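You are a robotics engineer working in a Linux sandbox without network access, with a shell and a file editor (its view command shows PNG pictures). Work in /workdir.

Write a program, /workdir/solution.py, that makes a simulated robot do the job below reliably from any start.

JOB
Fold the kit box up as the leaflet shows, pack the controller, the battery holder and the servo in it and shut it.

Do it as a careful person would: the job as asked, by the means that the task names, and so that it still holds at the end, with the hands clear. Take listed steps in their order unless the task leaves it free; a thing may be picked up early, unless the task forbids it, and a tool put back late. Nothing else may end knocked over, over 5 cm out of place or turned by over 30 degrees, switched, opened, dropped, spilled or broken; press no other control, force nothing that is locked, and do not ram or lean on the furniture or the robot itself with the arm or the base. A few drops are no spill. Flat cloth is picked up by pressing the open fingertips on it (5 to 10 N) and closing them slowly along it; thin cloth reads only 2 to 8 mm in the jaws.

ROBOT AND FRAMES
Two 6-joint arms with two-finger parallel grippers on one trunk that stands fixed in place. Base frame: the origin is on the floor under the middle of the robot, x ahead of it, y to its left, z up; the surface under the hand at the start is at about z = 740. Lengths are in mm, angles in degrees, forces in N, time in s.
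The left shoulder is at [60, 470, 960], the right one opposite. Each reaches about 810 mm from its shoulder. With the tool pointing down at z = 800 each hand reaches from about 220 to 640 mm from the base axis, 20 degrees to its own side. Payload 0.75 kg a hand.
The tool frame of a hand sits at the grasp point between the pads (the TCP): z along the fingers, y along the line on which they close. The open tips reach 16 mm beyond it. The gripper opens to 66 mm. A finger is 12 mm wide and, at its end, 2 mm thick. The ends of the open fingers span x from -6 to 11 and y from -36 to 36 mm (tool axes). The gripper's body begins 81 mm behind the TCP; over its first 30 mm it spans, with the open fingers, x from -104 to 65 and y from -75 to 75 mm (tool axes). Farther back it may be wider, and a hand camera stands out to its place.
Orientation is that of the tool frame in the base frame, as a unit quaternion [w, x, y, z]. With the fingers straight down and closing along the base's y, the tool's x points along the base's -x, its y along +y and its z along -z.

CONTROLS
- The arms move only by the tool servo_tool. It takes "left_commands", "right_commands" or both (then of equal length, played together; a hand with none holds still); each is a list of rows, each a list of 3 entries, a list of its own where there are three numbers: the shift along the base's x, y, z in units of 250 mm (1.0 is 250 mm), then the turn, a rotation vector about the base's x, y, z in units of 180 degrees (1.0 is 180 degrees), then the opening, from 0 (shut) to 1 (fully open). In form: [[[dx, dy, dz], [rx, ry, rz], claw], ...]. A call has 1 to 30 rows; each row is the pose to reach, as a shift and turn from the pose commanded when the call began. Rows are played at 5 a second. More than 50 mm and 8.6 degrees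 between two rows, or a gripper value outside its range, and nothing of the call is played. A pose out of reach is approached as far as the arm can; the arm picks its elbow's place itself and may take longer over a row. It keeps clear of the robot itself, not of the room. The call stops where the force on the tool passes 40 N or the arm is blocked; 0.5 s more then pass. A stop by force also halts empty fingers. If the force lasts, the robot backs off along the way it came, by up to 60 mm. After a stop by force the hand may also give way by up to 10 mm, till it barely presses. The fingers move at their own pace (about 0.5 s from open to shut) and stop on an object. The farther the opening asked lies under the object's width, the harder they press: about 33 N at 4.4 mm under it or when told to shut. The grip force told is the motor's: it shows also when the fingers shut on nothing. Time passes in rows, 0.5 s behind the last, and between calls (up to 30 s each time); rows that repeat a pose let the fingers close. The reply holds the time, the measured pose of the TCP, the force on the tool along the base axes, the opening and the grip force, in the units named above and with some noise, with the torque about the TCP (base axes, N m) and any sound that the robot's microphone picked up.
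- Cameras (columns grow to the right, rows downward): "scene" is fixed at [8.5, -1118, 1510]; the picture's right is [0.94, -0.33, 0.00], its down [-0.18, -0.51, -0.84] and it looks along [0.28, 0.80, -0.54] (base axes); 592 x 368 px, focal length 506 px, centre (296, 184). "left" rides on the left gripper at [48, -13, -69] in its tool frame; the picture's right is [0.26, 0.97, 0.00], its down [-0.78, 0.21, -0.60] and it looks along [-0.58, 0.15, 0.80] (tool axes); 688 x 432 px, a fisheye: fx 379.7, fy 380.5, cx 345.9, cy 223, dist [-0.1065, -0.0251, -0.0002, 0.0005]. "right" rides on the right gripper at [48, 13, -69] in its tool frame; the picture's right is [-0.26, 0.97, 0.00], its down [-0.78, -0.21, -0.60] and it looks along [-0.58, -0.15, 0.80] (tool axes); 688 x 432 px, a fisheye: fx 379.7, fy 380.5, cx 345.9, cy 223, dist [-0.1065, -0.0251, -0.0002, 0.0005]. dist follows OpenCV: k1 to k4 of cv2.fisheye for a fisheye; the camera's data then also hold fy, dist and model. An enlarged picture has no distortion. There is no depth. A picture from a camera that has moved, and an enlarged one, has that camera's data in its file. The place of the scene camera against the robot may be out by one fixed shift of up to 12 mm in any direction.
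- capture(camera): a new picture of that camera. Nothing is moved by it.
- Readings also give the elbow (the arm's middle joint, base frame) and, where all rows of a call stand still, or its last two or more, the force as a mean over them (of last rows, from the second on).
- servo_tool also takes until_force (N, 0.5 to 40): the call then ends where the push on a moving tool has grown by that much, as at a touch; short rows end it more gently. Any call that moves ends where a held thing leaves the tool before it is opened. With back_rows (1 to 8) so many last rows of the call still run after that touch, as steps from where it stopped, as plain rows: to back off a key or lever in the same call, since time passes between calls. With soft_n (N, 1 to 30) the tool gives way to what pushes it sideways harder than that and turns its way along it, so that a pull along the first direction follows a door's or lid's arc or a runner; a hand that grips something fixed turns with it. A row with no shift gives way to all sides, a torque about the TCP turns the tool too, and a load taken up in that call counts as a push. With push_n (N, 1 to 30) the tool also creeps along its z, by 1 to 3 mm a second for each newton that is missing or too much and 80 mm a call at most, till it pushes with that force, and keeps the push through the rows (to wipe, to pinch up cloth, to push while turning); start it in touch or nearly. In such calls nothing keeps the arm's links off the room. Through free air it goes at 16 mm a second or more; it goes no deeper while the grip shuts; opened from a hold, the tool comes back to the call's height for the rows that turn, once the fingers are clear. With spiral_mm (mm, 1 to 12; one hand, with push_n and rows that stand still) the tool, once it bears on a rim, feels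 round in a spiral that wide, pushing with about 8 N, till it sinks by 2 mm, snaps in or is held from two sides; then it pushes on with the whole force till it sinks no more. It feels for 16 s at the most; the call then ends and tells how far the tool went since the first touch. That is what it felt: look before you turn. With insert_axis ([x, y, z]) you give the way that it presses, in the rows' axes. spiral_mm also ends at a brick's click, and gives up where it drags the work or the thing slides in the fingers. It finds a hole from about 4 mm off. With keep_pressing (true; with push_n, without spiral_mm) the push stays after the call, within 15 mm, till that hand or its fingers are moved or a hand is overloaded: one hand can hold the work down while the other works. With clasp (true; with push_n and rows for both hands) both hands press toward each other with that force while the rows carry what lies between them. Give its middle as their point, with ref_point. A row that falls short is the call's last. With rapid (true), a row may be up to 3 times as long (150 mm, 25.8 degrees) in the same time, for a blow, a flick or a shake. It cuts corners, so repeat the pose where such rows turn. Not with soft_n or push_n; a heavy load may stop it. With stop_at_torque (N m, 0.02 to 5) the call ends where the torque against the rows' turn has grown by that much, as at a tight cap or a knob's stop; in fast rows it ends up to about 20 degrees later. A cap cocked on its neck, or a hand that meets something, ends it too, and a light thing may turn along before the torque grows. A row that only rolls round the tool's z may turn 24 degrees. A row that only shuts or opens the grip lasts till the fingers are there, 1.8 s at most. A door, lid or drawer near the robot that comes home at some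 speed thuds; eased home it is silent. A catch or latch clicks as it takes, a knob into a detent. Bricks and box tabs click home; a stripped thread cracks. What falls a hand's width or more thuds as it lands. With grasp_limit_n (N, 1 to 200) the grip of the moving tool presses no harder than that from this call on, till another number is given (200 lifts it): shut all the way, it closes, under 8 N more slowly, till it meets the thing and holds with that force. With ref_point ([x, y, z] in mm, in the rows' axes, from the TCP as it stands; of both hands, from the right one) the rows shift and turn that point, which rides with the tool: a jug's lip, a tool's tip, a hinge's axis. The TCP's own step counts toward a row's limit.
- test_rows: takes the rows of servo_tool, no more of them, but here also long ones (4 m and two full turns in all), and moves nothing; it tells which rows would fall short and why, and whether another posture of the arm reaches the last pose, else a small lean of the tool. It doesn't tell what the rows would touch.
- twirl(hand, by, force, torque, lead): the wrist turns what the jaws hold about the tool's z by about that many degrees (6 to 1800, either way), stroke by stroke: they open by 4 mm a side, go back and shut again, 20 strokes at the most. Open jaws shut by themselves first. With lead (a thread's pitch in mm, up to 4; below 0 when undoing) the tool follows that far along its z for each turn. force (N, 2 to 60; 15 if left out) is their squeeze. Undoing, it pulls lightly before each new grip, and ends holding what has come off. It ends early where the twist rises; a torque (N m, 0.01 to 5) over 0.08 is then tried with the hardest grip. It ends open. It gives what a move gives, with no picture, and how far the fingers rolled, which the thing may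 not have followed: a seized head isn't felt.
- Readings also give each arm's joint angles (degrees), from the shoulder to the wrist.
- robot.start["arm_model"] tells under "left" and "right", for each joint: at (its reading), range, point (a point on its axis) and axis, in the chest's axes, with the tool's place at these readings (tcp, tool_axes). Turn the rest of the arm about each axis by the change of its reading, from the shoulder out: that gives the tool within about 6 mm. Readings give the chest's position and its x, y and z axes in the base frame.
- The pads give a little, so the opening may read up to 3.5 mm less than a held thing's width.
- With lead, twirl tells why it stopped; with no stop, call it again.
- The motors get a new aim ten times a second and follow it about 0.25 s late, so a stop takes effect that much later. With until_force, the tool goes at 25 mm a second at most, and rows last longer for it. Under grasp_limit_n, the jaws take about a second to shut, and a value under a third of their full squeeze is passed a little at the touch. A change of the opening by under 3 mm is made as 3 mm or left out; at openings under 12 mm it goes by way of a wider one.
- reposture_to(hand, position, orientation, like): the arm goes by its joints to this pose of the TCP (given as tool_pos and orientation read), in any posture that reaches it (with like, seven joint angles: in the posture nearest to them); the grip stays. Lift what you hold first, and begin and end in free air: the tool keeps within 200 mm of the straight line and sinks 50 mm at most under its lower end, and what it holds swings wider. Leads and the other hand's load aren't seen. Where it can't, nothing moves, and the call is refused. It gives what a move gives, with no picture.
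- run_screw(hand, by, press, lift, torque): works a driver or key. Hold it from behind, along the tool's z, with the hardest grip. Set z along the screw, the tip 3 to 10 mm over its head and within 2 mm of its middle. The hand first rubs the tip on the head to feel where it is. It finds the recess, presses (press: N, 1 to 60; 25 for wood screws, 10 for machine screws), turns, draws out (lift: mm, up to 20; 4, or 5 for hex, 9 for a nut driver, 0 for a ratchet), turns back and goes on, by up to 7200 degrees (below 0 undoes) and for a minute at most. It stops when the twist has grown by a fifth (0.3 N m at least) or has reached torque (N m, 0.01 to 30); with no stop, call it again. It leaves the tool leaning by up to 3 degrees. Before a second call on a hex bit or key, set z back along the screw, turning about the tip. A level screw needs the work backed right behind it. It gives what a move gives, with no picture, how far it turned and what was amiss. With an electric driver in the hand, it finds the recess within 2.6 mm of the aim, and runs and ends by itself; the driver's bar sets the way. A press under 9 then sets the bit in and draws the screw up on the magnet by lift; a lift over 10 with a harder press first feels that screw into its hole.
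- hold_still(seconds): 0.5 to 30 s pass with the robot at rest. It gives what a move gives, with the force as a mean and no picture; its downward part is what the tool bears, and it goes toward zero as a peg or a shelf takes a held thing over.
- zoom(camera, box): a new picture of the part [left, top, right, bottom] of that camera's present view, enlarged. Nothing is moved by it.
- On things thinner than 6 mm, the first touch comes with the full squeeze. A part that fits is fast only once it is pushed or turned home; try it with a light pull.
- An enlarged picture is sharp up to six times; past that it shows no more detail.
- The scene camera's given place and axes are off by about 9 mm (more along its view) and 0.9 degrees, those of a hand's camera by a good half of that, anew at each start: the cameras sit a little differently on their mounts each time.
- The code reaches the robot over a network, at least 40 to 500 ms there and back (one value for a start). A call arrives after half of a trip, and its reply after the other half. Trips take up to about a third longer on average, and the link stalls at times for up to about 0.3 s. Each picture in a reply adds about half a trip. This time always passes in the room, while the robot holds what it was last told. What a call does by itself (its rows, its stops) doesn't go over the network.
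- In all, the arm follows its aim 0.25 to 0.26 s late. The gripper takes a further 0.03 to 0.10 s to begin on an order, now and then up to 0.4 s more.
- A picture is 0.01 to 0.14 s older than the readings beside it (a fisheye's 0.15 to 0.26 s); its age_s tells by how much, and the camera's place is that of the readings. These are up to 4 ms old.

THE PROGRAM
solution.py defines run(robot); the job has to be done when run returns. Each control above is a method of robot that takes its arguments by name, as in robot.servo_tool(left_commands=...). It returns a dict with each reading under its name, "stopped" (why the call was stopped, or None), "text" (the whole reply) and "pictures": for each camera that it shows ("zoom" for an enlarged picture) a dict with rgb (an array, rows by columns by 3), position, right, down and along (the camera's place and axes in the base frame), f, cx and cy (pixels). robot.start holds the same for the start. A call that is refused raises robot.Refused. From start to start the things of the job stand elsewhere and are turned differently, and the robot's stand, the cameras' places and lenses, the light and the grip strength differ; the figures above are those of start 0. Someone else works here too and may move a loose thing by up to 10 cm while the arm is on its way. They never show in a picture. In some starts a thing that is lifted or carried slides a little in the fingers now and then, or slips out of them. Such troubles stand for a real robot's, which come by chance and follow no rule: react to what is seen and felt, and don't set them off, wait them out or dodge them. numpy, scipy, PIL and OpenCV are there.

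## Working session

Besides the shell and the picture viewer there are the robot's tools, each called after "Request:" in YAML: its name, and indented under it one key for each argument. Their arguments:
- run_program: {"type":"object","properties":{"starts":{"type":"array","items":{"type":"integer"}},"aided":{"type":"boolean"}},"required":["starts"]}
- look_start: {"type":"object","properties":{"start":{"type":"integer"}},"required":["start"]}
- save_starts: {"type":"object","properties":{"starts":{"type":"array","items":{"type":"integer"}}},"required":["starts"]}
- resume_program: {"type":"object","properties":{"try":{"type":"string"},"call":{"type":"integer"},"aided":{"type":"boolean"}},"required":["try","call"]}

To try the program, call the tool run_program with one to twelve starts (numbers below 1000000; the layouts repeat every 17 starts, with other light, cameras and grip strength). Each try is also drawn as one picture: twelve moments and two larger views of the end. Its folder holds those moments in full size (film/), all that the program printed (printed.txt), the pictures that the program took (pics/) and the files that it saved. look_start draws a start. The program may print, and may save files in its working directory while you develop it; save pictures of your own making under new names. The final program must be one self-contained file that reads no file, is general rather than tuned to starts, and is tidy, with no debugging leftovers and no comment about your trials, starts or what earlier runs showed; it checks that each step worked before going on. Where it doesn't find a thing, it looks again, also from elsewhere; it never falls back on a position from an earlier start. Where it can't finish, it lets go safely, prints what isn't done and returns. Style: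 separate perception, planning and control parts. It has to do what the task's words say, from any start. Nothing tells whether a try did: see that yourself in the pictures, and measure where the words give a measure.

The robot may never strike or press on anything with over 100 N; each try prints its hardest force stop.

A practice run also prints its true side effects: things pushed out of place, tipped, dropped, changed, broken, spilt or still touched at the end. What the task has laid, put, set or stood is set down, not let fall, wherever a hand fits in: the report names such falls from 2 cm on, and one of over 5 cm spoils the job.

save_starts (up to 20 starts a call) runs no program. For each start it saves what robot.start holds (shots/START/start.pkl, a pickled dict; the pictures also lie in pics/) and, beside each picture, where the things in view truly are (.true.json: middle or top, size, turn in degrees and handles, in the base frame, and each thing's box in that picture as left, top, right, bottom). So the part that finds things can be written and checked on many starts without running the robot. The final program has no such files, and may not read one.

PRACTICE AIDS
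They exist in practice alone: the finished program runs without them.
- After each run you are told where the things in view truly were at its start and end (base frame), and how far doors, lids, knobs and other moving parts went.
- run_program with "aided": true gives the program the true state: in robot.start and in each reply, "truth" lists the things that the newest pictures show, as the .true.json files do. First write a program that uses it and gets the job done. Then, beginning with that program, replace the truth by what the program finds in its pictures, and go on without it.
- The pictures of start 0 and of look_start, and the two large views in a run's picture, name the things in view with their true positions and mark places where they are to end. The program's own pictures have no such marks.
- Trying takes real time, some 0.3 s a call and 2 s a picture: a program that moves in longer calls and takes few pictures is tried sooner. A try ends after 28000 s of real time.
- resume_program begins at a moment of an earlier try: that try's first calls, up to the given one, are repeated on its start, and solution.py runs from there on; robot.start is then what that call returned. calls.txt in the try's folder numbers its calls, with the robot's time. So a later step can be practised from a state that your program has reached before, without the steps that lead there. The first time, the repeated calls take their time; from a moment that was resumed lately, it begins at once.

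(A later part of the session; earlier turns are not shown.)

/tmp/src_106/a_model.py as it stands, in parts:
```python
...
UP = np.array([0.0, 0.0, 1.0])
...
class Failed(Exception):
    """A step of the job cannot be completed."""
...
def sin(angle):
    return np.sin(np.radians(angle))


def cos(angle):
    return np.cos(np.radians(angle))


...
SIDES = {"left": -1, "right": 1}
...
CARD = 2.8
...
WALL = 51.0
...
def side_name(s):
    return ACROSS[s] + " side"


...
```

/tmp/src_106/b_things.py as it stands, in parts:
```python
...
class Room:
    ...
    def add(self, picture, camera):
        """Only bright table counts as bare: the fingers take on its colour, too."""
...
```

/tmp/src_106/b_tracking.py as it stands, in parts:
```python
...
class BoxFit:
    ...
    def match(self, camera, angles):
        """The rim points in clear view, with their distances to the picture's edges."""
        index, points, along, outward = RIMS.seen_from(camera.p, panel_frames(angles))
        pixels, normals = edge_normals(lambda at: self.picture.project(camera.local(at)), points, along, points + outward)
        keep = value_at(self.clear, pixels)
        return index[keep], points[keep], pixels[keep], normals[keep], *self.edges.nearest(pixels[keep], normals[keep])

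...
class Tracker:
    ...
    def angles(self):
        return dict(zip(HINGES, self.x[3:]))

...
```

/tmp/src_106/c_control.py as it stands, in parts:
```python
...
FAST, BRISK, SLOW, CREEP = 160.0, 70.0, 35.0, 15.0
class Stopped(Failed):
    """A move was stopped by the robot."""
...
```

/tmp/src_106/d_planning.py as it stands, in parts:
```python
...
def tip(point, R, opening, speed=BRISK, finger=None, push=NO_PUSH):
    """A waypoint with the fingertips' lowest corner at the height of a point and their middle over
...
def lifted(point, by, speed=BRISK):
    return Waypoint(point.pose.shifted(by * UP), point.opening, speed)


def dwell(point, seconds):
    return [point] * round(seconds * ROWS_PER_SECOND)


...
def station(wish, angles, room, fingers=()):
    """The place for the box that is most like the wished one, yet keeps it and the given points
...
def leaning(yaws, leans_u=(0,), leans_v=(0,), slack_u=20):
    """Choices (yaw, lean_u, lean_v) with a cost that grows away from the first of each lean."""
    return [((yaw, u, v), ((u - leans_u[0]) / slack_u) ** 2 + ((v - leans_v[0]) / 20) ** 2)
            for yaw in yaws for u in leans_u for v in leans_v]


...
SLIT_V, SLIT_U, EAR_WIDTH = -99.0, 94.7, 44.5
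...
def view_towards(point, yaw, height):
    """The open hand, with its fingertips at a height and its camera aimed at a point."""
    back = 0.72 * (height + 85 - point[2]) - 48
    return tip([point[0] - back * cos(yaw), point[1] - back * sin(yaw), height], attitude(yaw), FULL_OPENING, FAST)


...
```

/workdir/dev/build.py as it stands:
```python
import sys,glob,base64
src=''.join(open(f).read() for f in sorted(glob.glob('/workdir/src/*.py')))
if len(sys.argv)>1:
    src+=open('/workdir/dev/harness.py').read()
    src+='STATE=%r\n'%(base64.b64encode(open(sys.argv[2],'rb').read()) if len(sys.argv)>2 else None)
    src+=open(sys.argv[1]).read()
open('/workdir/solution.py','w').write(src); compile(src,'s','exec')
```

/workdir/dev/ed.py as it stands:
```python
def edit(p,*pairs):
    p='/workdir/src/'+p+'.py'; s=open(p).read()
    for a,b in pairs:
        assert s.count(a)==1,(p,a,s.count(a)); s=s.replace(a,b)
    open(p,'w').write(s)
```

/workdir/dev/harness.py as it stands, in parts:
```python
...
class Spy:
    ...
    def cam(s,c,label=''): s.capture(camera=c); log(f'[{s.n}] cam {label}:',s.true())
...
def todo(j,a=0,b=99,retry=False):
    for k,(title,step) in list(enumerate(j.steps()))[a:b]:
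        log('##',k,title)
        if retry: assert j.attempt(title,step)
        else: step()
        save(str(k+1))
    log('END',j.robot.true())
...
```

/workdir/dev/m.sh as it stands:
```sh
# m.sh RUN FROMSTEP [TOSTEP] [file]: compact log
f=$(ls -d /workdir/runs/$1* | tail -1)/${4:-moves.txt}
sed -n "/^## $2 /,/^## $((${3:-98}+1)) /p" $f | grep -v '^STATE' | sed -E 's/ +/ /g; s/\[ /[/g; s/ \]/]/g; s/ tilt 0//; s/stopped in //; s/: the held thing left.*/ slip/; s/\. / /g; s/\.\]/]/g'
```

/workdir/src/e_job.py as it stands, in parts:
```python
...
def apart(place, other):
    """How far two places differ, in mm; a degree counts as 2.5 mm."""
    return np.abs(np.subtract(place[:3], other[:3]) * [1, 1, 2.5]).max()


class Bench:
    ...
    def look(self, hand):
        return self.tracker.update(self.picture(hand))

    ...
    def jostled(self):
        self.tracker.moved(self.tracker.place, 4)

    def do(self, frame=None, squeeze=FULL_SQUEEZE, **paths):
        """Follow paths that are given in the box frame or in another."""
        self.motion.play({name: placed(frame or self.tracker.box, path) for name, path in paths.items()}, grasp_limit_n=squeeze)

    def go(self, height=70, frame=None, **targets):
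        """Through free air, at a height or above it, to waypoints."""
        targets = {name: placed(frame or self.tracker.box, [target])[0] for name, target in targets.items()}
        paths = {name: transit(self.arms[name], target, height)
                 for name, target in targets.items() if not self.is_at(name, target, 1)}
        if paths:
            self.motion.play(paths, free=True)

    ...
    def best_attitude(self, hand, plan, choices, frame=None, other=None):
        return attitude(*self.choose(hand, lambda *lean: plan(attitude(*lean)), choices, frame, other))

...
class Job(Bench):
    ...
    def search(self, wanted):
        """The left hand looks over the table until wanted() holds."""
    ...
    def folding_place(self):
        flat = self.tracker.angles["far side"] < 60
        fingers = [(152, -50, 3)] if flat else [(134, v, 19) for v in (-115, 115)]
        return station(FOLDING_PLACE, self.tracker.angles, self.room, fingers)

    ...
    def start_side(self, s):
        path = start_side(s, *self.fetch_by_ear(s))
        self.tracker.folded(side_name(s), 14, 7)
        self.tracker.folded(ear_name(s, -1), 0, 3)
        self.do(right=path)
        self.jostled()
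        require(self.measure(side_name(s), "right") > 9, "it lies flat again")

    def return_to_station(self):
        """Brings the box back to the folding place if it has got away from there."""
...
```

```bash
cd /workdir && grep -l "out of reach" runs/0[7-9]*/log.txt runs/1*/log.txt | head -30; grep -h "out of reach" runs/0[89]*/log.txt runs/10[0-8]*/log.txt | cut -c1-200 | head; grep -n "PLATFORM" src/*.py; sed -n '/^def hand_hull/,/^$/p' src/*.py;  python3 - <<'EOF'
import glob,re
import numpy as np
E=[]
for d in sorted(glob.glob('/workdir/runs/097*')+glob.glob('/workdir/runs/101*')+glob.glob('/workdir/runs/106*')+glob.glob('/workdir/runs/089*')):
    try: T=open(d+'/moves.txt').read().split('## 4 ')[1].split('## 6 ')[0]
    except: continue
    L=[re.sub(r' +',' ',l).replace('[ ','[').replace(' ]',']') for l in T.split('\n')]
    for i,l in enumerate(L[:-1]):
        g=re.search(r'look r ok \d+ \S+ \[(\S+) (\S+) (\S+)\] T(\S+),(\S+),(\S+)',l)
        h=re.match(r' \d+ t\d+ r \[(-1\d+) (-\d+) (-?\d)\]',L[i+1])
        if g and h:
            x,y,a,X,Y,A=map(float,g.groups()); a=np.radians(a);A=np.radians(A)
            E.append((round(X-120*np.cos(A)+99*np.sin(A)),round(x-120*np.cos(a)+99*np.sin(a)),d[-3:]))
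print(sorted(set(E))[:25])
EOF
```

```text
runs/093_start142/log.txt
runs/109_start403/log.txt
  !! 185  ["left hand out of reach, approached as far as the arm can: row 27 (row 27: the arm would meet the robot's body; short by 4.0 mm and 0.0 degrees)"]
do:1495 _p:2121 play:1016 carry_on:1046 Stopped('left hand out of reach, approached as far as the arm can')
src/a_model.py:123:PLATFORM_EDGE, PLATFORM_TOP = 172.0, 832.0
src/d_planning.py:73:    platform = np.maximum(hull[:, 0] - PLATFORM_EDGE, hull[:, 2] - PLATFORM_TOP).min()
src/d_planning.py:298:    fit, cost = spots[:, 0] > PLATFORM_EDGE + 110, np.maximum(left, right)
def hand_hull(opening):
    """Points over the surface of the fingers, their rail, the cameras and the wrist, in the hand's frame."""
    points = [(x, s * (opening / 2 + y), -h) for s in (-1, 1) for h in range(0, 90, 14)
              for x in (-5 - 0.33 * min(h, 67), 5 + 0.3 * min(h, 67)) for y in (0.1 * h, 2.4 + 0.42 * min(h, 56))]
    for low, high in (((-21, -75, 90), (17, 75, 114)), ((17, -33, 85), (63, 33, 110)),
                      ((-113, -21, 112), (-21, 21, 160)), ((-32, -35, 114), (28, 35, 240))):
        grid = [np.linspace(a, b, 2 + (b - a) // 25) for a, b in zip(low, high)]
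        points += [(x, y, -h) for x in grid[0] for y in grid[1] for h in grid[2]]
    return np.array(points)

[(260, 260, '300'), (261, 260, '419'), (264, 263, '402'), (264, 268, '407'), (264, 268, '416'), (266, 270, '144'), (266, 271, '144'), (266, 273, '306'), (266, 274, '411'), (267, 265, '317'), (267, 268, '304'), (267, 269, '423'), (268, 271, '406'), (268, 271, '423'), (269, 270, '409'), (269, 270, '420'), (269, 271, '423'), (269, 272, '423'), (270, 269, '308'), (270, 269, '410'), (270, 270, '308'), (270, 272, '420'), (270, 272, '423'), (270, 273, '403'), (271, 266, '142')]
```

```bash
cd /workdir && python3 - <<'EOF'
import sys; sys.path.insert(0,'dev')
from ed import edit
edit('e_job',
('for roll in (1.5, 0.3, 2.7, -0.9):','for roll in (1.1, 0.4, 1.8, 1.1, -0.4, 2.6):'),
('force *= 0.6 if right.width > EAR_WIDTH else 1.2','force *= 0.6 if right.width > EAR_WIDTH else 1.1'),
('''        else:
            raise Failed("the fingers get no hold of the ear")''','''        else:
            self.elbow_room = min(self.elbow_room + 10 * (s < 0), 20)
            raise Failed("the fingers get no hold of the ear")'''),
('''            if angles[side_name(s)] <= 9:
                self.start_side(s)''','''            if angles[side_name(s)] <= 9:
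                if len(lying) == 1:
                    self.return_to_station(8 if self.elbow_room else 32)
                self.start_side(s)'''),
('''    def folding_place(self):
''','''    def folding_place(self):
        """Clear of the leaflet, and farther from the robot if the hand has failed at the near side."""
'''),
('station(FOLDING_PLACE, self.tracker','station(np.add(FOLDING_PLACE, [self.elbow_room, 0, 0]), self.tracker'),
('''    def return_to_station(self):''','''    def return_to_station(self, slack=32):'''),
('if apart(place, self.tracker.place) < 32:','if apart(place, self.tracker.place) < slack:'),
('''        self.front_grip = None
        for name in SIDES:''','''        self.front_grip, self.elbow_room = None, 0
        for name in SIDES:'''),
)
edit('../dev/harness',("j.__dict__.setdefault('dropped',set());","j.__dict__.setdefault('dropped',set()); j.__dict__.setdefault('elbow_room',0);"))
EOF
cat > dev/e1.py <<'EOF'
def exp(j,r):
    global FOLDING_PLACE
    keep=FOLDING_PLACE; FOLDING_PLACE=(382,-55,-6)
    todo(j,4,5,retry=True)
    FOLDING_PLACE=keep
    todo(j,5,retry=True)
EOF
grep STATE runs/109_start403/log.txt; python3 dev/build.py dev/e1.py runs/109_start403/state_4.pkl
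```

```text
STATE 1 call 10 t 9.2
STATE 2 call 23 t 29.0
STATE 3 call 23 t 29.0
STATE 4 call 30 t 41.1
```

Request:
resume_program:
  try: "109_start403"
  call: 30
  aided: true

```text
start 403: the program ran to its end; ended at 186 s after 98 calls; force stops 1, the hardest at 40 N; side effects: none; picture: runs/110_start403/film.png
truly, at the start (base frame, mm): kit box middle [299.0, -87.0, 741.0], turned 175.0 degrees; controller middle [420.0, 188.0, 750.0], turned -179.0 degrees; kit box inside top [299.0, -88.0, 743.0], turned 175.0 degrees; battery holder middle [296.0, 191.0, 750.0], turned 136.0 degrees; servo middle [334.0, 306.0, 750.0], turned 135.0 degrees; kit box front wall middle [310.0, 25.0, 741.0], turned to -0.0 degrees (shut 90.0, open 0.0); kit box right side middle [183.0, -76.0, 741.0], turned to 0.0 degrees (shut 90.0, open 0.0); kit box wall top middle [312.0, 54.0, 741.0], turned to -0.0 degrees (shut 90.0, open 0.0); kit box right front ear middle [193.0, 36.0, 741.0], turned to -0.0 degrees (shut 90.0, open 0.0); kit box left side middle [416.0, -97.0, 741.0], turned to 0.0 degrees (shut 90.0, open 0.0); kit box inner wall middle [315.0, 82.0, 741.0], turned to -0.0 degrees (shut 90.0, open 0.0); kit box back wall middle [289.0, -198.0, 741.0], turned to -0.0 degrees (shut 90.0, open 0.0); kit box left front ear middle [426.0, 15.0, 741.0], turned to -0.0 degrees (shut 90.0, open 0.0); kit box right back ear middle [173.0, -187.0, 741.0], turned to 0.0 degrees (shut 90.0, open 0.0); kit box left back ear middle [406.0, -209.0, 741.0], turned to 0.0 degrees (shut 90.0, open 0.0); kit box lid middle [279.0, -305.0, 741.0], turned to 0.0 degrees (shut 90.0, open 0.0)
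truly, at the end (base frame, mm): kit box middle [377.0, -57.0, 741.0], turned 173.0 degrees; controller middle [537.0, 326.0, 750.0], turned -134.0 degrees; kit box inside top [377.0, -59.0, 743.0], turned 173.0 degrees; battery holder middle [435.0, 295.0, 750.0], turned -179.0 degrees; servo middle [334.0, 306.0, 750.0], turned 135.0 degrees; kit box inner wall middle [398.0, 111.0, 742.0], turned to 0.0 degrees (shut 90.0, open 0.0); kit box wall top middle [395.0, 83.0, 742.0], turned to 0.0 degrees (shut 90.0, open 0.0); kit box lid middle [350.0, -275.0, 742.0], turned to -0.1 degrees (shut 90.0, open 0.0); kit box front wall middle [391.0, 54.0, 742.0], turned to 0.1 degrees (shut 90.0, open 0.0); kit box right front ear middle [275.0, 69.0, 742.0], turned to 0.6 degrees (shut 90.0, open 0.0); kit box lid flap middle [337.0, -377.0, 742.0], turned to 0.0 degrees (shut 90.0, open 0.0); kit box left lid wing middle [456.0, -291.0, 742.0], turned to 0.1 degrees (shut 90.0, open 0.0); kit box left front ear middle [498.0, 35.0, 768.0], turned to -38.6 degrees (shut 90.0, open 0.0); kit box right lid wing middle [244.0, -265.0, 742.0], turned to 0.1 degrees (shut 90.0, open 0.0); kit box back wall middle [363.0, -169.0, 742.0], turned to 0.1 degrees (shut 90.0, open 0.0); kit box left back ear middle [470.0, -176.0, 768.0], turned to -35.9 degrees (shut 90.0, open 0.0)
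truly, parts that move: kit box front wall turns from 90 (shut) to 0 (open) degrees: -0 at the start, -0 to 0.6 on the way, 0.1 at the end; kit box right side turns from 90 (shut) to 0 (open) degrees: 0 at the start, 0 to 0.1 on the way, 0.1 at the end; kit box wall top turns from 90 (shut) to 0 (open) degrees: -0 at the start, -0 to 0.1 on the way, 0 at the end; kit box right front ear turns from 90 (shut) to 0 (open) degrees: -0 at the start, -0 to 0.6 on the way, 0.6 at the end; kit box left side turns from 90 (shut) to 0 (open) degrees: 0 at the start, -0.2 to 158.7 on the way, 93.2 at the end; kit box inner wall turns from 90 (shut) to 0 (open) degrees: -0 at the start, -0 to -0 on the way, 0 at the end; kit box back wall turns from 90 (shut) to 0 (open) degrees: -0 at the start, -1.1 to 0.1 on the way, 0.1 at the end; kit box left front ear turns from 90 (shut) to 0 (open) degrees: -0 at the start, -71.2 to 0.2 on the way, -38.6 at the end
Could not raise the other side: right hand out of reach, approached as far as the arm can.
Could not raise the other side: right hand out of reach, approached as far as the arm can.
Could not raise the other side: right hand out of reach, approached as far as the arm can.
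Could not raise the other side: right hand out of reach, approached as far as the arm can.
Could not raise the other side: right hand out of reach, approached as far as the arm can.
Could not raise the other side: right hand out of reach, approached as far as the arm can.
Could not raise the other side: right hand out of reach, approached as far as the arm can.
Could not raise the other side: right hand out of reach, approached as far as the arm can.
```

```bash
cd /workdir && sh dev/m.sh 110_start403 5 5 | cut -c1-150 | head -70
```

```text
## 5 raise the other side
 49 t85 r~ [-121 -100 39] e [-0.9 -1 -0.1] F [2 2 6] w61.9 0N
 49 t85 l~ [-4 171 87] e [2.6 -2.2 0.3] F [14 -10 -5] w65.9 0N
[50] look r ok 144 0.82 [383 -57 -7.6] T377,-57,-7 
 !! 51 ["right hand out of reach, approached as far as the arm can: row 3 (row 3: the arm would meet the robot's body; short by 7.0 mm and 0.0 degrees
 51 t86 r [-120 -100 9] e [0 0 0] F [2 2 6] w61.9 0N
 !! 52 ["right hand out of reach, approached as far as the arm can: row 1 (row 1: the arm would meet the robot's body; short by 11.0 mm and 1.0 degree
 52 t87 r [-120 -100 8] e [0 0 0] F [1 2 5] w51.0 0N
 53 t88 l [-4 177 107] e [1.2 -0.2 6.6] F [12 -8 -6] w65.9 0N
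 53 t88 r [-123 -102 16] e [-2.9 -1.8 -7.7] F [2 4 -9] w65.9 0N
 !! 54 ["right hand out of reach, approached as far as the arm can: row 1 (row 1: the arm would meet the robot's body; short by 6.0 mm and 1.0 degrees
 54 t89 r [-125 -103 13] e [0 0 0] F [2 3 6] w65.9 0N
 55 t91 r [-130 -107 45] e [-3.7 -4.1 -7.9] F [1 -2 -9] w65.9 0N
 56 t94 l~ [-40 165 177] e [0.4 1.2 7] F [-14 12 -2] w65.9 0N
 56 t94 r~ [10 -239 162] e [-2.5 -4.3 -8.1] F [-9 -6 -3] w65.9 0N
[57] look l ok 283 0.98 [382.5 -56.2 -7.3] T377,-57,-7 
[58] look r ok 237 0.87 [382.5 -56.9 -7.3] T377,-57,-7 
 59 t97 r~ [-121 -101 37] e [-1.2 -2 -2] F [2 2 5] w63.0 0N
 59 t97 l~ [-5 173 87] e [-0.1 0.7 0.6] F [3 -2 7] w65.9 0N
[60] look r ok 135 0.79 [382.3 -56.9 -7.4] T377,-57,-7 
 !! 61 ["right hand out of reach, approached as far as the arm can: row 3 (row 3: the arm would meet the robot's body; short by 8.0 mm and 0.0 degrees
 61 t99 r [-120 -101 9] e [0 0 0] F [1 0 5] w63.0 0N
 !! 62 ["right hand out of reach, approached as far as the arm can: row 1 (row 1: the arm would meet the robot's body; short by 11.0 mm and 1.0 degree
 62 t100 r [-120 -100 9] e [0 0 0] F [2 2 5] w51.0 0N
 63 t102 l [-10 183 88] e [-2.5 2.8 -11.5] F [11 -9 -7] w65.9 0N
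 63 t102 r [-122 -104 17] e [-1.9 -3.7 -6.9] F [1 0 -8] w65.9 0N
 64 t103 l [-16 191 89] e [-3.2 2.1 -12.3] F [12 -7 -7] w65.9 0N
 64 t103 r [-125 -108 25] e [-2.1 -3.8 -6.6] F [1 0 -9] w65.9 0N
 !! 65 ["right hand out of reach, approached as far as the arm can: row 1 (row 1: the arm would meet the robot's body; short by 14.0 mm and 2.0 degree
 65 t104 l [-18 193 79] e [0 0 0] F [-2 0 4] w65.9 0N
 65 t104 r [-126 -108 25] e [0 0 0] F [3 5 0] w65.9 0N
 66 t107 l~ [-40 167 161] e [-0.8 2.6 -9.2] F [-12 12 -2] w65.9 0N
 66 t107 r~ [12 -236 167] e [-0.3 -1.6 -3] F [-10 -7 -2] w65.9 0N
[67] look l ok 281 0.98 [382.6 -56.5 -7.2] T377,-57,-7 
[68] look r ok 243 0.89 [382.2 -56.9 -7.3] T377,-57,-7 
 69 t111 r~ [-122 -100 38] e [-2.3 -1.5 -1.2] F [2 2 6] w63.0 0N
 69 t111 l~ [-4 175 85] e [-0.1 1.8 -0.9] F [4 -1 5] w65.9 0N
[70] look r ok 142 0.80 [382 -56.8 -7.4] T377,-57,-7 
 !! 71 ["right hand out of reach, approached as far as the arm can: row 3 (row 3: the arm would meet the robot's body; short by 9.0 mm and 0.0 degrees
 71 t112 r [-122 -99 10] e [0 0 0] F [1 3 6] w63.0 0N
 !! 72 ["right hand out of reach, approached as far as the arm can: row 1 (row 1: the arm would meet the robot's body; short by 13.0 mm and 1.0 degree
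 72 t113 r [-122 -99 9] e [0 0 0] F [1 4 6] w51.0 0N
 73 t115 l [-10 182 87] e [-2.6 1.3 -11] F [12 -8 -6] w65.9 0N
 73 t115 r [-123 -104 16] e [-1 -4.7 -7.4] F [0 -2 -8] w65.9 0N
 74 t116 l [-16 190 90] e [-3.3 1.7 -10.9] F [11 -8 -6] w65.9 0N
 74 t116 r [-125 -109 24] e [-1.5 -4.8 -7.1] F [0 -2 -9] w65.9 0N
 !! 75 ["right hand out of reach, approached as far as the arm can: row 1 (row 1: the arm would meet the robot's body; short by 10.0 mm and 1.0 degree
 75 t117 l [-19 192 79] e [0 0 0] F [-4 1 4] w65.9 0N
 75 t117 r [-126 -109 24] e [0 0 0] F [2 4 3] w65.9 0N
 76 t120 l~ [-41 166 163] e [-2.2 2.2 -7.2] F [-12 12 -3] w65.9 0N
 76 t120 r~ [11 -238 164] e [-1.6 -3.1 -6] F [-10 -8 -3] w65.9 0N
[77] look l ok 275 0.96 [382.2 -56.7 -7.3] T377,-57,-7 
[78] look r ok 241 0.88 [382 -57 -7.3] T377,-57,-7 
 79 t124 r~ [-121 -100 39] e [-1.4 -1 -0.1] F [2 2 6] w63.0 0N
 79 t124 l~ [-4 174 85] e [-0.3 1 -0.8] F [1 -1 6] w65.9 0N
[80] look r ok 146 0.83 [381.9 -56.9 -7.4] T377,-57,-7 
 !! 81 ["right hand out of reach, approached as far as the arm can: row 3 (row 3: the arm would meet the robot's body; short by 8.0 mm and 0.0 degrees
 81 t125 r [-121 -99 10] e [0 0 0] F [1 3 5] w63.0 0N
 !! 82 ["right hand out of reach, approached as far as the arm can: row 1 (row 1: the arm would meet the robot's body; short by 13.0 mm and 1.0 degree
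 82 t126 r [-121 -100 9] e [0 0 0] F [1 3 5] w51.0 0N
 83 t128 l [-10 182 87] e [-2.7 1.5 -10.9] F [12 -8 -7] w65.9 0N
 83 t128 r [-123 -104 15] e [-1.4 -4.5 -8.6] F [-1 -1 -9] w65.9 0N
 84 t129 l [-15 189 89] e [-2.8 1.6 -11.8] F [10 -8 -7] w65.9 0N
 84 t129 r [-123 -107 23] e [-0.3 -3.1 -7.3] F [1 3 -9] w65.9 0N
 85 t130 l [-24 206 115] e [-3.1 1.8 -10.2] F [12 -8 -6] w65.9 0N
 85 t130 r [-124 -110 55] e [-1.1 -4.9 -7.3] F [0 -1 -9] w65.9 0N
 86 t133 l~ [-40 167 160] e [-1.7 2.3 -9.8] F [-13 12 -2] w65.9 0N
 86 t133 r~ [10 -239 163] e [-2.8 -4.8 -7.2] F [-10 -6 -3] w65.9 0N
[87] look l ok 278 0.98 [382 -56.7 -7.3] T377,-57,-7 
[88] look r ok 240 0.88 [381.8 -57 -7.3] T377,-57,-7 
```

```bash
cd /workdir && python3 - <<'EOF'
import sys; sys.path.insert(0,'dev')
from ed import edit
edit('e_job',
('''            self.elbow_room = min(self.elbow_room + 10 * (s < 0), 20)
''',''),
('''                self.start_side(s)
''','''                try:
                    self.start_side(s)
                except OutOfReach:
                    self.elbow_room -= 8 * s
                    raise
'''),
('''        """Clear of the leaflet, and farther from the robot if the hand has failed at the near side."""
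''','''        """Clear of the leaflet, and shifted to make room if the hand could not reach a side."""
'''))
edit('c_control',('''    """A move was stopped by the robot."""
''','''    """A move was stopped by the robot."""


class OutOfReach(Failed):
    """A move has fallen short, or would."""
'''),
('raise Failed(f"the {name} arm cannot reach")','raise OutOfReach(f"the {name} arm cannot reach")'),
('''            raise Stopped(reason)
''','''            raise (OutOfReach if "out of reach" in reason else Stopped)(reason)
'''))
EOF
python3 dev/build.py dev/e1.py runs/109_start403/state_4.pkl
```

```text
(no output)
```

Request:
resume_program:
  try: "109_start403"
  call: 30
  aided: true

```text
start 403: the program ran to its end; ended at 461 s after 183 calls; force stops 0; side effects: none; picture: runs/111_start403/film.png
truly, at the start (base frame, mm): kit box middle [299.0, -87.0, 741.0], turned 175.0 degrees; controller middle [420.0, 188.0, 750.0], turned -179.0 degrees; kit box inside top [299.0, -88.0, 743.0], turned 175.0 degrees; battery holder middle [296.0, 191.0, 750.0], turned 136.0 degrees; servo middle [334.0, 306.0, 750.0], turned 135.0 degrees; kit box front wall middle [310.0, 25.0, 741.0], turned to -0.0 degrees (shut 90.0, open 0.0); kit box right side middle [183.0, -76.0, 741.0], turned to 0.0 degrees (shut 90.0, open 0.0); kit box wall top middle [312.0, 54.0, 741.0], turned to -0.0 degrees (shut 90.0, open 0.0); kit box right front ear middle [193.0, 36.0, 741.0], turned to -0.0 degrees (shut 90.0, open 0.0); kit box left side middle [416.0, -97.0, 741.0], turned to 0.0 degrees (shut 90.0, open 0.0); kit box inner wall middle [315.0, 82.0, 741.0], turned to -0.0 degrees (shut 90.0, open 0.0); kit box back wall middle [289.0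, -198.0, 741.0], turned to -0.0 degrees (shut 90.0, open 0.0); kit box left front ear middle [426.0, 15.0, 741.0], turned to -0.0 degrees (shut 90.0, open 0.0); kit box right back ear middle [173.0, -187.0, 741.0], turned to 0.0 degrees (shut 90.0, open 0.0); kit box left back ear middle [406.0, -209.0, 741.0], turned to 0.0 degrees (shut 90.0, open 0.0); kit box lid middle [279.0, -305.0, 741.0], turned to 0.0 degrees (shut 90.0, open 0.0)
truly, at the end (base frame, mm): kit box wall top middle [385.0, 51.0, 793.0], turned to 88.2 degrees (shut 90.0, open 0.0); kit box lid flap middle [384.0, 43.0, 777.0], turned to 88.7 degrees (shut 90.0, open 0.0); kit box front wall middle [386.0, 54.0, 767.0], turned to 89.4 degrees (shut 90.0, open 0.0); kit box lid middle [374.0, -39.0, 795.0], turned to 90.6 degrees (shut 90.0, open 0.0); kit box right lid wing middle [289.0, -24.0, 776.0], turned to 92.5 degrees (shut 90.0, open 0.0); kit box right side middle [284.0, -20.0, 767.0], turned to 89.5 degrees (shut 90.0, open 0.0); kit box left side middle [465.0, -44.0, 767.0], turned to 91.3 degrees (shut 90.0, open 0.0); kit box back wall middle [363.0, -119.0, 767.0], turned to 87.4 degrees (shut 90.0, open 0.0); leaflet middle [665.0, -189.0, 873.0], turned -103.0 degrees
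truly, parts that move: kit box front wall turns from 90 (shut) to 0 (open) degrees: -0 at the start, -0 to 90.5 on the way, 89.4 at the end; kit box right side turns from 90 (shut) to 0 (open) degrees: 0 at the start, -0.1 to 151.1 on the way, 89.5 at the end; kit box wall top turns from 90 (shut) to 0 (open) degrees: -0 at the start, -0 to 98.2 on the way, 88.2 at the end; kit box right front ear turns from 90 (shut) to 0 (open) degrees: -0 at the start, -45.7 to 148.5 on the way, 89.6 at the end; kit box left side turns from 90 (shut) to 0 (open) degrees: 0 at the start, 0 to 158.7 on the way, 91.3 at the end; kit box inner wall turns from 90 (shut) to 0 (open) degrees: -0 at the start, -0 to 101.5 on the way, 91 at the end; kit box back wall turns from 90 (shut) to 0 (open) degrees: -0 at the start, -0.9 to 87.4 on the way, 87.4 at the end; kit box left front ear turns from 90 (shut) to 0 (open) degrees: -0 at the start, -71.3 to 151.7 on the way, 89.6 at the end
Could not raise the other side: right hand out of reach, approached as far as the arm can.
```

```bash
cd /workdir && sh dev/m.sh 111_start403 5 5 | cut -c1-120 | grep -v ' l[ ~]' | head -50; tail -1 runs/111_start403/log.txt
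```

```text
## 5 raise the other side
 45 t78 r~ [-120 -99 39] e [-0.3 0.2 -0] F [2 2 6] w61.7 0N
[46] look r ok 148 0.85 [383.3 -57.2 -7.9] T380,-58,-8 
 !! 47 ["right hand out of reach, approached as far as the arm can: row 3 (row 3: the arm would meet the robot's body; s
 47 t80 r [-120 -99 9] e [0 0 0] F [1 2 4] w61.7 0N
 48 t81 r [-122 -103 16] e [-1.6 -4 -7.8] F [0 -1 -9] w65.7 0N
 49 t82 r [-125 -106 24] e [-2.6 -3.4 -7.7] F [0 -2 -8] w65.7 0N
 !! 50 ["right hand out of reach, approached as far as the arm can: row 1 (row 1: the arm would meet the robot's body; s
 50 t83 r [-126 -107 22] e [0 0 0] F [2 2 4] w65.7 0N
 51 t86 r~ [12 -239 162] e [-2 -4.5 -7.6] F [-10 -7 -2] w65.7 0N
[53] look r ok 238 0.88 [383.3 -57.3 -7.8] T380,-58,-8 
 54 t90 r~ [90 -47 70] e [-0.2 -2.2 0.4] F [-10 -11 3] w35.7 0N
 55 t92 r [90 -45 32] e [-0.2 -0.3 -0.1] F [4 2 7] w1.9 33N
 56 t93 r [116 -33 34] e [-0.5 0.4 -0] F [-13 -12 3] w1.9 34N
 57 t95 r [91 -45 101] e [0.6 -0.3 -0.8] F [0 0 -9] w65.9 0N
[58] look r ok 136 0.93 [411 -57.2 -3.8] T405,-54,-4 fs=93/89
 59 t98 r~ [-121 -100 40] e [-1.5 -0.9 -0.2] F [3 2 6] w61.9 0N
[60] look r ok 179 0.89 [409.1 -54.6 -4.6] T405,-54,-4 fs=92/89
 !! 61 row 15 (right hand) slip
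 62 t103 r [-119 -98 1] e [1 1.2 0.9] F [-2 -8 19] w44.5 18N
 63 t108 r [-124 -99 40] e [-0.5 -0.2 -1.2] F [1 -1 -10] w58.2 0N
[64] look r ok 162 0.89 [407.1 -54.9 -4.4] T404,-55,-4 fs=92/89 ns=20/19 nbe=-0/-1
 65 t113 r~ [-116 -50 60] e [0 -0.2 -1.2] F [3 3 6] w65.9 0N
[67] look r ok 117 0.94 [407.2 -55 -4.4] T404,-55,-4 fs=92/89
 68 t118 r [-24 -48 31] e [-3.3 1.9 5.2] F [-18 -17 20] w65.9 0N
 70 t128 r [-69 -49 72] e [0.3 1 -0.7] F [0 -1 -8] w65.9 0N
[71] look r ok 131 0.90 [407.6 -55.3 -4.5] T405,-55,-4 ns=89/89 nfe=-22?/-22 nbe=-22?/-22
## 6 fold in the near back ear
END box [375, -32, 741] -7 tilt 0 front=89 top=88 inner=91 lid=91 flap=89 fs=91 ffe=90 fw=93 ns=90 nfe=90 nw=92
```

```bash
cd /workdir && sh dev/m.sh 106_start420 10 10 | cut -c1-130 | tail -16; for d in runs/101_* runs/106_*; do tail -1 $d/log.txt | sed -E "s/.*tilt/${d: -3}/" | cut -c1-110; done
```

```text
 118 t266 l~ [0 206 73] e [-0.2 0.6 1.1] F [3 -1 6] w29.9 0N
 !! 120 row 17 (left hand) slip
 120 t274 l [-1 75 28] e [-1 1.4 3.9] F [-5 3 1] w29.9 2N
 121 t276 l [2 80 21] e [1.8 -0.1 6] F [-8 10 11] w18.2 23N
 121 t276 r [1 -34 4] e [0.8 0.8 -1.4] F [2 3 16] w0.0 18N
 122 t283 l [1 83 14] e [1 0.4 1.5] F [-14 17 7] w11.1 16N
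 122 t283 r [1 -34 4] e [0.8 0.6 -1.4] F [2 2 18] w0.0 18N
 123 t290 l [1 84 10] e [1.3 1.4 -3] F [-12 14 1] w8.3 25N
 123 t290 r [1 -34 4] e [0.6 0.6 -1.3] F [1 3 17] w0.0 18N
 124 t291 r [-3 -40 37] e [-3.3 -5.1 -6.3] F [1 4 -8] w0.0 18N
 !! 125 ['heard: click, click']
 125 t296 l [-1 86 85] e [-0.6 3.1 -5.7] F [0 1 -9] w66.0 0N
 126 t298 l~ [-1 82 71] e [-0.8 1 -5.3] F [-3 5 2] w36.0 0N
 127 t300 l [-3 84 48] e [-2.8 3.4 -5.8] F [-4 5 16] w0.0 19N
 128 t301 l [-1 83 74] e [-0.8 1.5 -1.8] F [-1 1 -8] w0.0 19N
## 11 see that the back ears are still in
400 0 front=89 top=87 inner=92 lid=92 flap=88 fs=91 ffe=90 fw=93 ns=90 nfe=90 nw=93
401 0 front=89 top=88 inner=91 lid=92 flap=88 fs=91 ffe=90 fw=93 ns=90 nfe=90 nw=93
402 0 front=89 top=86 inner=93 lid=92 flap=87 fs=89 ffe=90 fw=93 ns=89 nfe=90 nw=93
403 0 front=90 top=86 inner=93 back=89 lid=92 flap=88 fs=91 ffe=90 fw=93 ns=89 nfe=90 nw=93
404 0 front=89 top=88 inner=91 lid=91 flap=88 fs=91 ffe=90 fw=92 ns=90 nfe=90 nw=92
405 0 front=90 top=87 inner=92 lid=93 flap=87 fs=91 ffe=90 fw=92 ns=90 nfe=90 nw=93
406 0 front=89 top=90 inner=90 lid=91 flap=88 fs=91 ffe=90 fw=92 ns=90 nfe=90 nw=92
407 0 front=89 top=89 inner=90 back=88 lid=92 flap=88 fs=91 ffe=90 fw=92 ns=90 nfe=90 nw=93
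408 0 front=89 top=88 inner=91 lid=92 flap=88 fs=91 ffe=90 fw=93 ns=90 nfe=90 nw=93
409 0 front=89 top=88 inner=92 lid=92 flap=87 fs=91 ffe=90 fw=92 ns=90 nfe=90 nw=92
410 0 front=89 top=88 inner=91 lid=92 flap=88 fs=91 ffe=90 fw=92 ns=90 nfe=90 nw=92
411 0 front=90 top=86 inner=93 lid=92 flap=87 fs=91 ffe=90 fw=92 ns=89 nfe=90 nw=93
412 0 front=89 top=90 inner=89 lid=92 flap=87 fs=90 ffe=90 fw=92 ns=90 nfe=90 nw=92
413 0 front=89 top=90 inner=90 lid=93 flap=87 fs=91 ffe=90 fw=92 ns=90 nfe=90 nw=93
414 0 front=89 top=88 inner=91 lid=93 flap=87 fs=91 ffe=90 fw=93 ns=89 nfe=90 nw=92
415 0 front=90 top=86 inner=94 lid=93 flap=87 fs=91 ffe=90 fw=93 ns=89 nfe=90 nw=93
416 0 front=89 top=89 inner=90 lid=92 flap=88 fs=91 ffe=90 fw=93 ns=89 nfe=90 nw=93
417 0 front=89 top=89 inner=90 lid=92 flap=87 fs=91 ffe=90 fw=92 ns=89 nfe=90 nw=91
418 0 front=89 top=88 inner=92 lid=92 flap=88 fs=91 ffe=90 fw=93 ns=90 nfe=90 nw=93
419 0 front=89 top=88 inner=92 lid=92 flap=88 fs=91 ffe=90 fw=93 ns=89 nfe=90 nw=92
420 0 front=90 top=83 inner=96 lid=92 flap=88 fs=91 ffe=90 fw=93 ns=89 nfe=90 nw=93
421 0 front=89 top=91 inner=88 lid=91 flap=88 fs=91 ffe=90 fw=92 ns=90 nfe=90 nw=92
422 0 front=89 top=89 inner=90 lid=93 flap=87 fs=91 ffe=90 fw=93 ns=90 nfe=90 nw=92
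423 0 front=89 top=89 inner=90 lid=94 flap=86 fs=91 ffe=90 fw=93 ns=90 nfe=90 nw=92
```

```bash
cd /workdir && for d in runs/101_* runs/106_*; do echo ${d: -3} $(sh dev/m.sh ${d#runs/} 10 10 | tail -4 | head -2 | cut -d' ' -f4-) $(tail -1 $d/log.txt | grep -o 'top=[0-9]*'); done
```

```text
400 l~ [-2 82 72] e [-1.5 1.4 -4.1] F [3 -4 5] w35.3 0N l [0 81 54] e [0.1 0.4 0.2] F [4 -3 21] w0.0 19N top=87
401 l~ [-4 83 68] e [-3.6 1.8 -7.8] F [1 -1 4] w35.7 0N l [-2 82 53] e [-1.7 0.9 -1.3] F [-10 12 17] w0.0 25N top=88
402 l~ [-3 84 69] e [-3.1 3 -7.1] F [-1 -1 3] w36.0 0N l [0 82 52] e [-0.2 0.5 -2.6] F [1 -3 17] w0.0 26N top=86
403 l~ [0 81 77] e [0.3 -0.5 1] F [3 -1 5] w34.6 0N l [-2 82 50] e [-2.2 1.5 -4.5] F [-3 4 16] w0.0 26N top=86
404 l~ [-2 83 71] e [-1.5 1.6 -5.6] F [-9 10 3] w36.6 0N l [-1 81 53] e [-1.4 0.4 -1.2] F [4 -5 18] w0.0 20N top=88
405 l~ [-1 83 71] e [-1 1.8 -4.8] F [2 -1 4] w35.0 0N l [-1 81 55] e [-0.8 0.3 0.6] F [-5 6 19] w0.0 25N top=87
406 l~ [-2 82 69] e [-2 0.8 -6.9] F [4 -4 4] w33.1 0N l [-1 82 54] e [-0.7 1.2 -0.4] F [7 -8 22] w0.0 18N top=90
407 l~ [-1 83 70] e [-1.1 2.4 -5.9] F [-5 8 2] w33.6 0N l [-2 81 54] e [-1.6 -0 0.1] F [-2 2 19] w0.0 26N top=89
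408 l~ [-1 83 72] e [-0.8 1.9 -4.2] F [0 2 4] w33.2 0N l [0 80 55] e [-0.1 -0.7 0.8] F [4 -5 22] w0.0 24N top=88
409 l~ [-3 82 70] e [-2.9 1.3 -6.6] F [7 -9 4] w34.6 0N l [-1 82 53] e [-0.8 1.4 -1.3] F [-1 3 19] w0.0 26N top=88
410 ['heard: click, click'] l [-2 81 51] e [-2.3 0.4 -3.4] F [11 -13 20] w0.0 26N top=88
411 l~ [0 82 77] e [0.3 1.1 0.5] F [-9 10 2] w34.9 0N l [0 82 53] e [-0.1 1.2 -1.3] F [3 -4 18] w0.0 26N top=86
412 l~ [-2 82 71] e [-1.8 0.8 -4.8] F [-6 6 2] w33.5 0N l [-1 83 52] e [-1 1.5 -2.5] F [4 -6 20] w0.0 24N top=90
413 l~ [-2 82 71] e [-1.9 1 -5.5] F [-3 3 2] w35.9 0N l [0 82 53] e [0.1 1.5 -1.2] F [9 -9 22] w0.0 16N top=90
414 l~ [0 81 75] e [-0.3 0.1 -1.2] F [-4 5 3] w33.8 0N l [-2 82 49] e [-2.3 1.2 -5.1] F [-9 13 16] w0.0 21N top=88
415 ['heard: click, click'] l [0 82 52] e [-0.4 1 -1.7] F [-3 5 18] w0.0 26N top=86
416 l~ [0 81 75] e [0.1 -0.2 -0.8] F [-6 8 2] w35.0 0N l [-3 83 48] e [-2.7 2 -6.5] F [-2 1 15] w0.0 26N top=89
417 l~ [-2 80 73] e [-2.3 -1.2 -3.6] F [3 -3 5] w33.4 0N l [-2 80 54] e [-2.3 -1.5 0.1] F [5 -6 20] w0.0 18N top=89
418 l~ [-2 82 68] e [-1.9 1.2 -8] F [5 -5 4] w29.6 0N l [-1 80 53] e [-1.1 -0.9 -0.9] F [8 -9 20] w0.0 26N top=88
419 l~ [0 81 72] e [-0.5 0.3 -4.3] F [-2 3 3] w36.0 0N l [-2 82 53] e [-1.8 1.1 -1.7] F [3 -4 18] w0.0 20N top=88
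420 l~ [-1 82 71] e [-0.8 1 -5.3] F [-3 5 2] w36.0 0N l [-3 84 48] e [-2.8 3.4 -5.8] F [-4 5 16] w0.0 19N top=83
421 ['heard: click, click'] l [-1 80 54] e [-0.6 -0.7 -0.4] F [8 -11 20] w0.0 0N top=91
422 l~ [-1 82 72] e [-1.3 1.2 -3.9] F [3 -2 4] w36.3 0N l [-1 81 54] e [-1 -0.4 0.1] F [7 -8 21] w0.0 16N top=89
423 l~ [-2 82 70] e [-1.8 0.6 -5.9] F [4 -3 4] w29.9 0N l [-1 81 54] e [-1.4 -0.1 -0.1] F [-8 8 19] w0.0 16N top=89
```

```bash
cd /workdir && grep "STATE 11" runs/106_start420/log.txt; cat > dev/e1.py <<'EOF'
def exp(j,r):
    R=j.best_attitude("left", square_wall, leaning((90, -90), (0, -10)))
    def see(l):
        j.go(0,left=view_towards((0,80,40),-60,110)); j.look('left'); r.cam('left',l)
    j.jostled(); see('start')
    for v,f,t in ((81,11,.8),(81,15,.8),(78,15,.8),(76.5,15,.8),(78,19,3)):
        down = tip((0, v, WALL + CARD), R, 0, SLOW, push=-f * UP)
        path=[lifted(down, 22), lifted(down, 2, SLOW)] + dwell(down, t)
        j.go(left=path[0]); j.do(left=path); r.cam('left','pressed'); j.do(left=path[:1]); see(str((v,f,t)))
EOF
python3 dev/build.py dev/e1.py runs/106_start420/state_11.pkl
```

```text
STATE 11 call 128 t 301.2
```

Request:
resume_program:
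  try: "106_start420"
  call: 128
  aided: true

```text
start 420: the program ran to its end; ended at 355 s after 38 calls; force stops 0; side effects: none; picture: runs/112_start420/film.png
truly, at the start (base frame, mm): kit box middle [299.0, -87.0, 741.0], turned 175.0 degrees; controller middle [420.0, 188.0, 750.0], turned -179.0 degrees; kit box inside top [299.0, -88.0, 743.0], turned 175.0 degrees; battery holder middle [296.0, 191.0, 750.0], turned 136.0 degrees; servo middle [334.0, 306.0, 750.0], turned 135.0 degrees; kit box front wall middle [310.0, 25.0, 741.0], turned to -0.0 degrees (shut 90.0, open 0.0); kit box wall top middle [312.0, 54.0, 741.0], turned to -0.0 degrees (shut 90.0, open 0.0); kit box left front ear middle [426.0, 15.0, 741.0], turned to -0.0 degrees (shut 90.0, open 0.0); kit box inner wall middle [315.0, 82.0, 741.0], turned to -0.0 degrees (shut 90.0, open 0.0); kit box left side middle [416.0, -97.0, 741.0], turned to 0.0 degrees (shut 90.0, open 0.0); kit box right front ear middle [193.0, 36.0, 741.0], turned to -0.0 degrees (shut 90.0, open 0.0); kit box right side middle [183.0, -76.0, 741.0], turned to 0.0 degrees (shut 90.0, open 0.0); kit box back wall middle [289.0, -198.0, 741.0], turned to -0.0 degrees (shut 90.0, open 0.0); kit box left back ear middle [406.0, -209.0, 741.0], turned to 0.0 degrees (shut 90.0, open 0.0); kit box right back ear middle [173.0, -187.0, 741.0], turned to 0.0 degrees (shut 90.0, open 0.0); leaflet middle [665.0, -189.0, 873.0], turned -103.0 degrees
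truly, at the end (base frame, mm): kit box middle [390.0, -59.0, 741.0], turned 174.0 degrees; controller middle [537.0, 326.0, 750.0], turned -134.0 degrees; kit box inside top [390.0, -60.0, 743.0], turned 174.0 degrees; battery holder middle [437.0, 295.0, 750.0], turned -179.0 degrees; servo middle [334.0, 306.0, 750.0], turned 135.0 degrees; kit box left back ear middle [444.0, -148.0, 766.0], turned to 89.5 degrees (shut 90.0, open 0.0); kit box right back ear middle [319.0, -135.0, 767.0], turned to 89.1 degrees (shut 90.0, open 0.0); kit box back wall middle [379.0, -170.0, 745.0], turned to 8.0 degrees (shut 90.0, open 0.0); kit box wall top middle [399.0, 24.0, 792.0], turned to 91.8 degrees (shut 90.0, open 0.0); kit box left side middle [481.0, -68.0, 767.0], turned to 91.3 degrees (shut 90.0, open 0.0); kit box right side middle [299.0, -49.0, 767.0], turned to 89.5 degrees (shut 90.0, open 0.0); kit box front wall middle [399.0, 28.0, 767.0], turned to 89.4 degrees (shut 90.0, open 0.0); kit box right front ear middle [337.0, 31.0, 767.0], turned to 89.6 degrees (shut 90.0, open 0.0); kit box inner wall middle [398.0, 21.0, 767.0], turned to 87.4 degrees (shut 90.0, open 0.0); kit box left front ear middle [460.0, 18.0, 766.0], turned to 89.6 degrees (shut 90.0, open 0.0); kit box lid middle [368.0, -276.0, 757.0], turned to -2.2 degrees (shut 90.0, open 0.0)
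truly, parts that move: kit box front wall turns from 90 (shut) to 0 (open) degrees: -0 at the start, -0 to 90.5 on the way, 89.4 at the end; kit box wall top turns from 90 (shut) to 0 (open) degrees: -0 at the start, -0 to 97.7 on the way, 91.8 at the end; kit box left front ear turns from 90 (shut) to 0 (open) degrees: -0 at the start, -70.3 to 149.6 on the way, 89.6 at the end; kit box inner wall turns from 90 (shut) to 0 (open) degrees: -0 at the start, -0 to 105.2 on the way, 87.4 at the end; kit box left side turns from 90 (shut) to 0 (open) degrees: 0 at the start, 0 to 158.4 on the way, 91.3 at the end; kit box right front ear turns from 90 (shut) to 0 (open) degrees: -0 at the start, -38.6 to 148.7 on the way, 89.6 at the end; kit box right side turns from 90 (shut) to 0 (open) degrees: 0 at the start, 0 to 149.3 on the way, 89.5 at the end; kit box back wall turns from 90 (shut) to 0 (open) degrees: -0 at the start, -0 to 30.6 on the way, 8 at the end
```

```bash
cd /workdir && sed -E 's/ +/ /g; s/\[ /[/g; s/ \]/]/g' runs/112_start420/moves.txt | grep -v 'l~' | cut -c1-130
```

```text
[130] look l ok 107 0.80 [393.7 -55.5 -6.] T391,-60,-6 top=90/84 inner=90/96
[131] cam start: box [391, -60, 741] -6 tilt 0 front=90 top=84 inner=96 back=8 lid=-2 fs=91 ffe=90 fbe=90 ns=89 nfe=90 nbe=89
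 133 t310 l [-2 83 48] e [-2. 1.5 -5.8] F [9 -9 20] w0.0 20N
[134] cam pressed: box [391, -60, 741] -6 tilt 0 front=90 top=88 inner=91 back=8 lid=-2 fs=91 ffe=90 fbe=90 ns=89 nfe=90 nbe=89
 135 t311 l [-1 81 74] e [-1. 0.3 -1.7] F [-1 2 -8] w0.0 20N
[137] look l ok 104 0.75 [393.5 -55.2 -6.] T391,-60,-6 
[138] cam (81, 11, 0.8): box [391, -60, 741] -6 tilt 0 front=89 top=89 inner=91 back=8 lid=-2 fs=91 ffe=90 fbe=90 ns=89 nfe=90 nbe
 140 t319 l [-1 82 48] e [-1.5 1.5 -6.] F [10 -13 23] w0.0 18N
[141] cam pressed: box [391, -60, 741] -6 tilt 0 front=90 top=90 inner=89 back=8 lid=-2 fs=91 ffe=90 fbe=90 ns=89 nfe=91 nbe=89
 142 t320 l [-2 82 75] e [-1.7 0.5 -1.] F [1 1 -8] w0.0 18N
[144] look l ok 116 0.81 [393.1 -54.7 -6.] T390,-59,-6 
[145] cam (81, 15, 0.8): box [390, -59, 741] -6 tilt 0 front=89 top=90 inner=89 back=8 lid=-2 fs=91 ffe=90 fbe=90 ns=89 nfe=90 nbe
 147 t329 l [-4 79 48] e [-3.5 1.4 -6.2] F [6 -8 23] w0.0 20N
[148] cam pressed: box [390, -59, 741] -6 tilt 0 front=90 top=91 inner=88 back=8 lid=-2 fs=91 ffe=90 fbe=90 ns=89 nfe=91 nbe=89
 149 t330 l [-2 78 76] e [-2.4 -0.2 -0.1] F [0 1 -8] w0.0 20N
[151] look l ok 113 0.78 [393. -54.5 -6.] T390,-59,-6 
[152] cam (78, 15, 0.8): box [390, -59, 741] -6 tilt 0 front=89 top=91 inner=88 back=8 lid=-2 fs=91 ffe=90 fbe=90 ns=89 nfe=90 nbe
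 154 t338 l [-3 79 48] e [-2.8 2.2 -5.9] F [0 0 22] w0.0 20N
[155] cam pressed: box [390, -59, 741] -6 tilt 0 front=90 top=91 inner=88 back=8 lid=-2 fs=91 ffe=90 fbe=90 ns=89 nfe=90 nbe=89
 156 t340 l [-2 77 75] e [-1.6 0.3 -1.7] F [0 1 -8] w0.0 19N
[158] look l ok 111 0.77 [393. -54.4 -6.] T390,-59,-6 
[159] cam (76.5, 15, 0.8): box [390, -59, 741] -6 tilt 0 front=89 top=91 inner=88 back=8 lid=-2 fs=91 ffe=90 fbe=90 ns=89 nfe=90 n
 161 t350 l [-3 80 48] e [-3. 1.7 -6.1] F [5 -6 29] w0.0 20N
[162] cam pressed: box [390, -59, 741] -6 tilt 0 front=90 top=92 inner=87 back=8 lid=-2 fs=91 ffe=90 fbe=90 ns=90 nfe=91 nbe=89
 163 t352 l [-1 79 75] e [-0.8 0.7 -0.9] F [1 1 -7] w0.0 19N
[165] look l ok 112 0.77 [392.9 -54.1 -6.] T390,-59,-6 
[166] cam (78, 19, 3): box [390, -59, 741] -6 tilt 0 front=89 top=92 inner=87 back=8 lid=-2 fs=91 ffe=90 fbe=90 ns=90 nfe=90 nbe=8
```

```bash
cd /workdir && for d in 101_start403 106_start414 106_start416 106_start420 106_start422 101_start408; do echo $d; sh dev/m.sh $d 4 18 | grep -E ' l \[-?[0-9] (7[0-9]|6[0-9]|11[0-9]) (-?[0-9]|4[0-9]|5[0-9])\]' | cut -c1-80 | awk '{printf "%s %s %s %s z%s | ", $1,$4,$5,$6,$10}'; echo; done; cd /workdir; python3 - <<'EOF'
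import cv2,numpy as np
a=[cv2.imread(f'/workdir/runs/112_start420/c{n}_left.jpg') for n in (134,148)]
cv2.imwrite('/tmp/a.png',np.hstack(a))
EOF
```

```text
101_start403
50 [-1 71 4] z-0.9] | 63 [-1 70 5] z-0.6] | 70 [1 114 4] z-0.9] | 199 [-1 73 47] z-2.1] | 
106_start414
34 [-1 72 5] z-0.3] | 46 [0 72 5] z-0.6] | 53 [0 118 4] z-0.8] | 177 [-1 74 47] z-2.1] | 
106_start416
50 [0 70 4] z-0.8] | 63 [0 70 4] z-1] | 70 [0 115 4] z-0.9] | 195 [-2 75 46] z-3.9] | 
106_start420
58 [-1 70 4] z-1] | 71 [-1 68 4] z-1] | 78 [3 116 4] z-0.9] | 203 [-2 74 48] z-1.9] | 
106_start422
34 [0 70 4] z-1.3] | 50 [0 71 4] z-1.4] | 57 [0 115 4] z-1.1] | 179 [-1 73 51] z1.3] | 
101_start408
55 [-2 69 6] z0.6] | 68 [-1 68 6] z0.4] | 75 [0 115 5] z0.8] | 202 [-1 72 50] z0.4] | 
```

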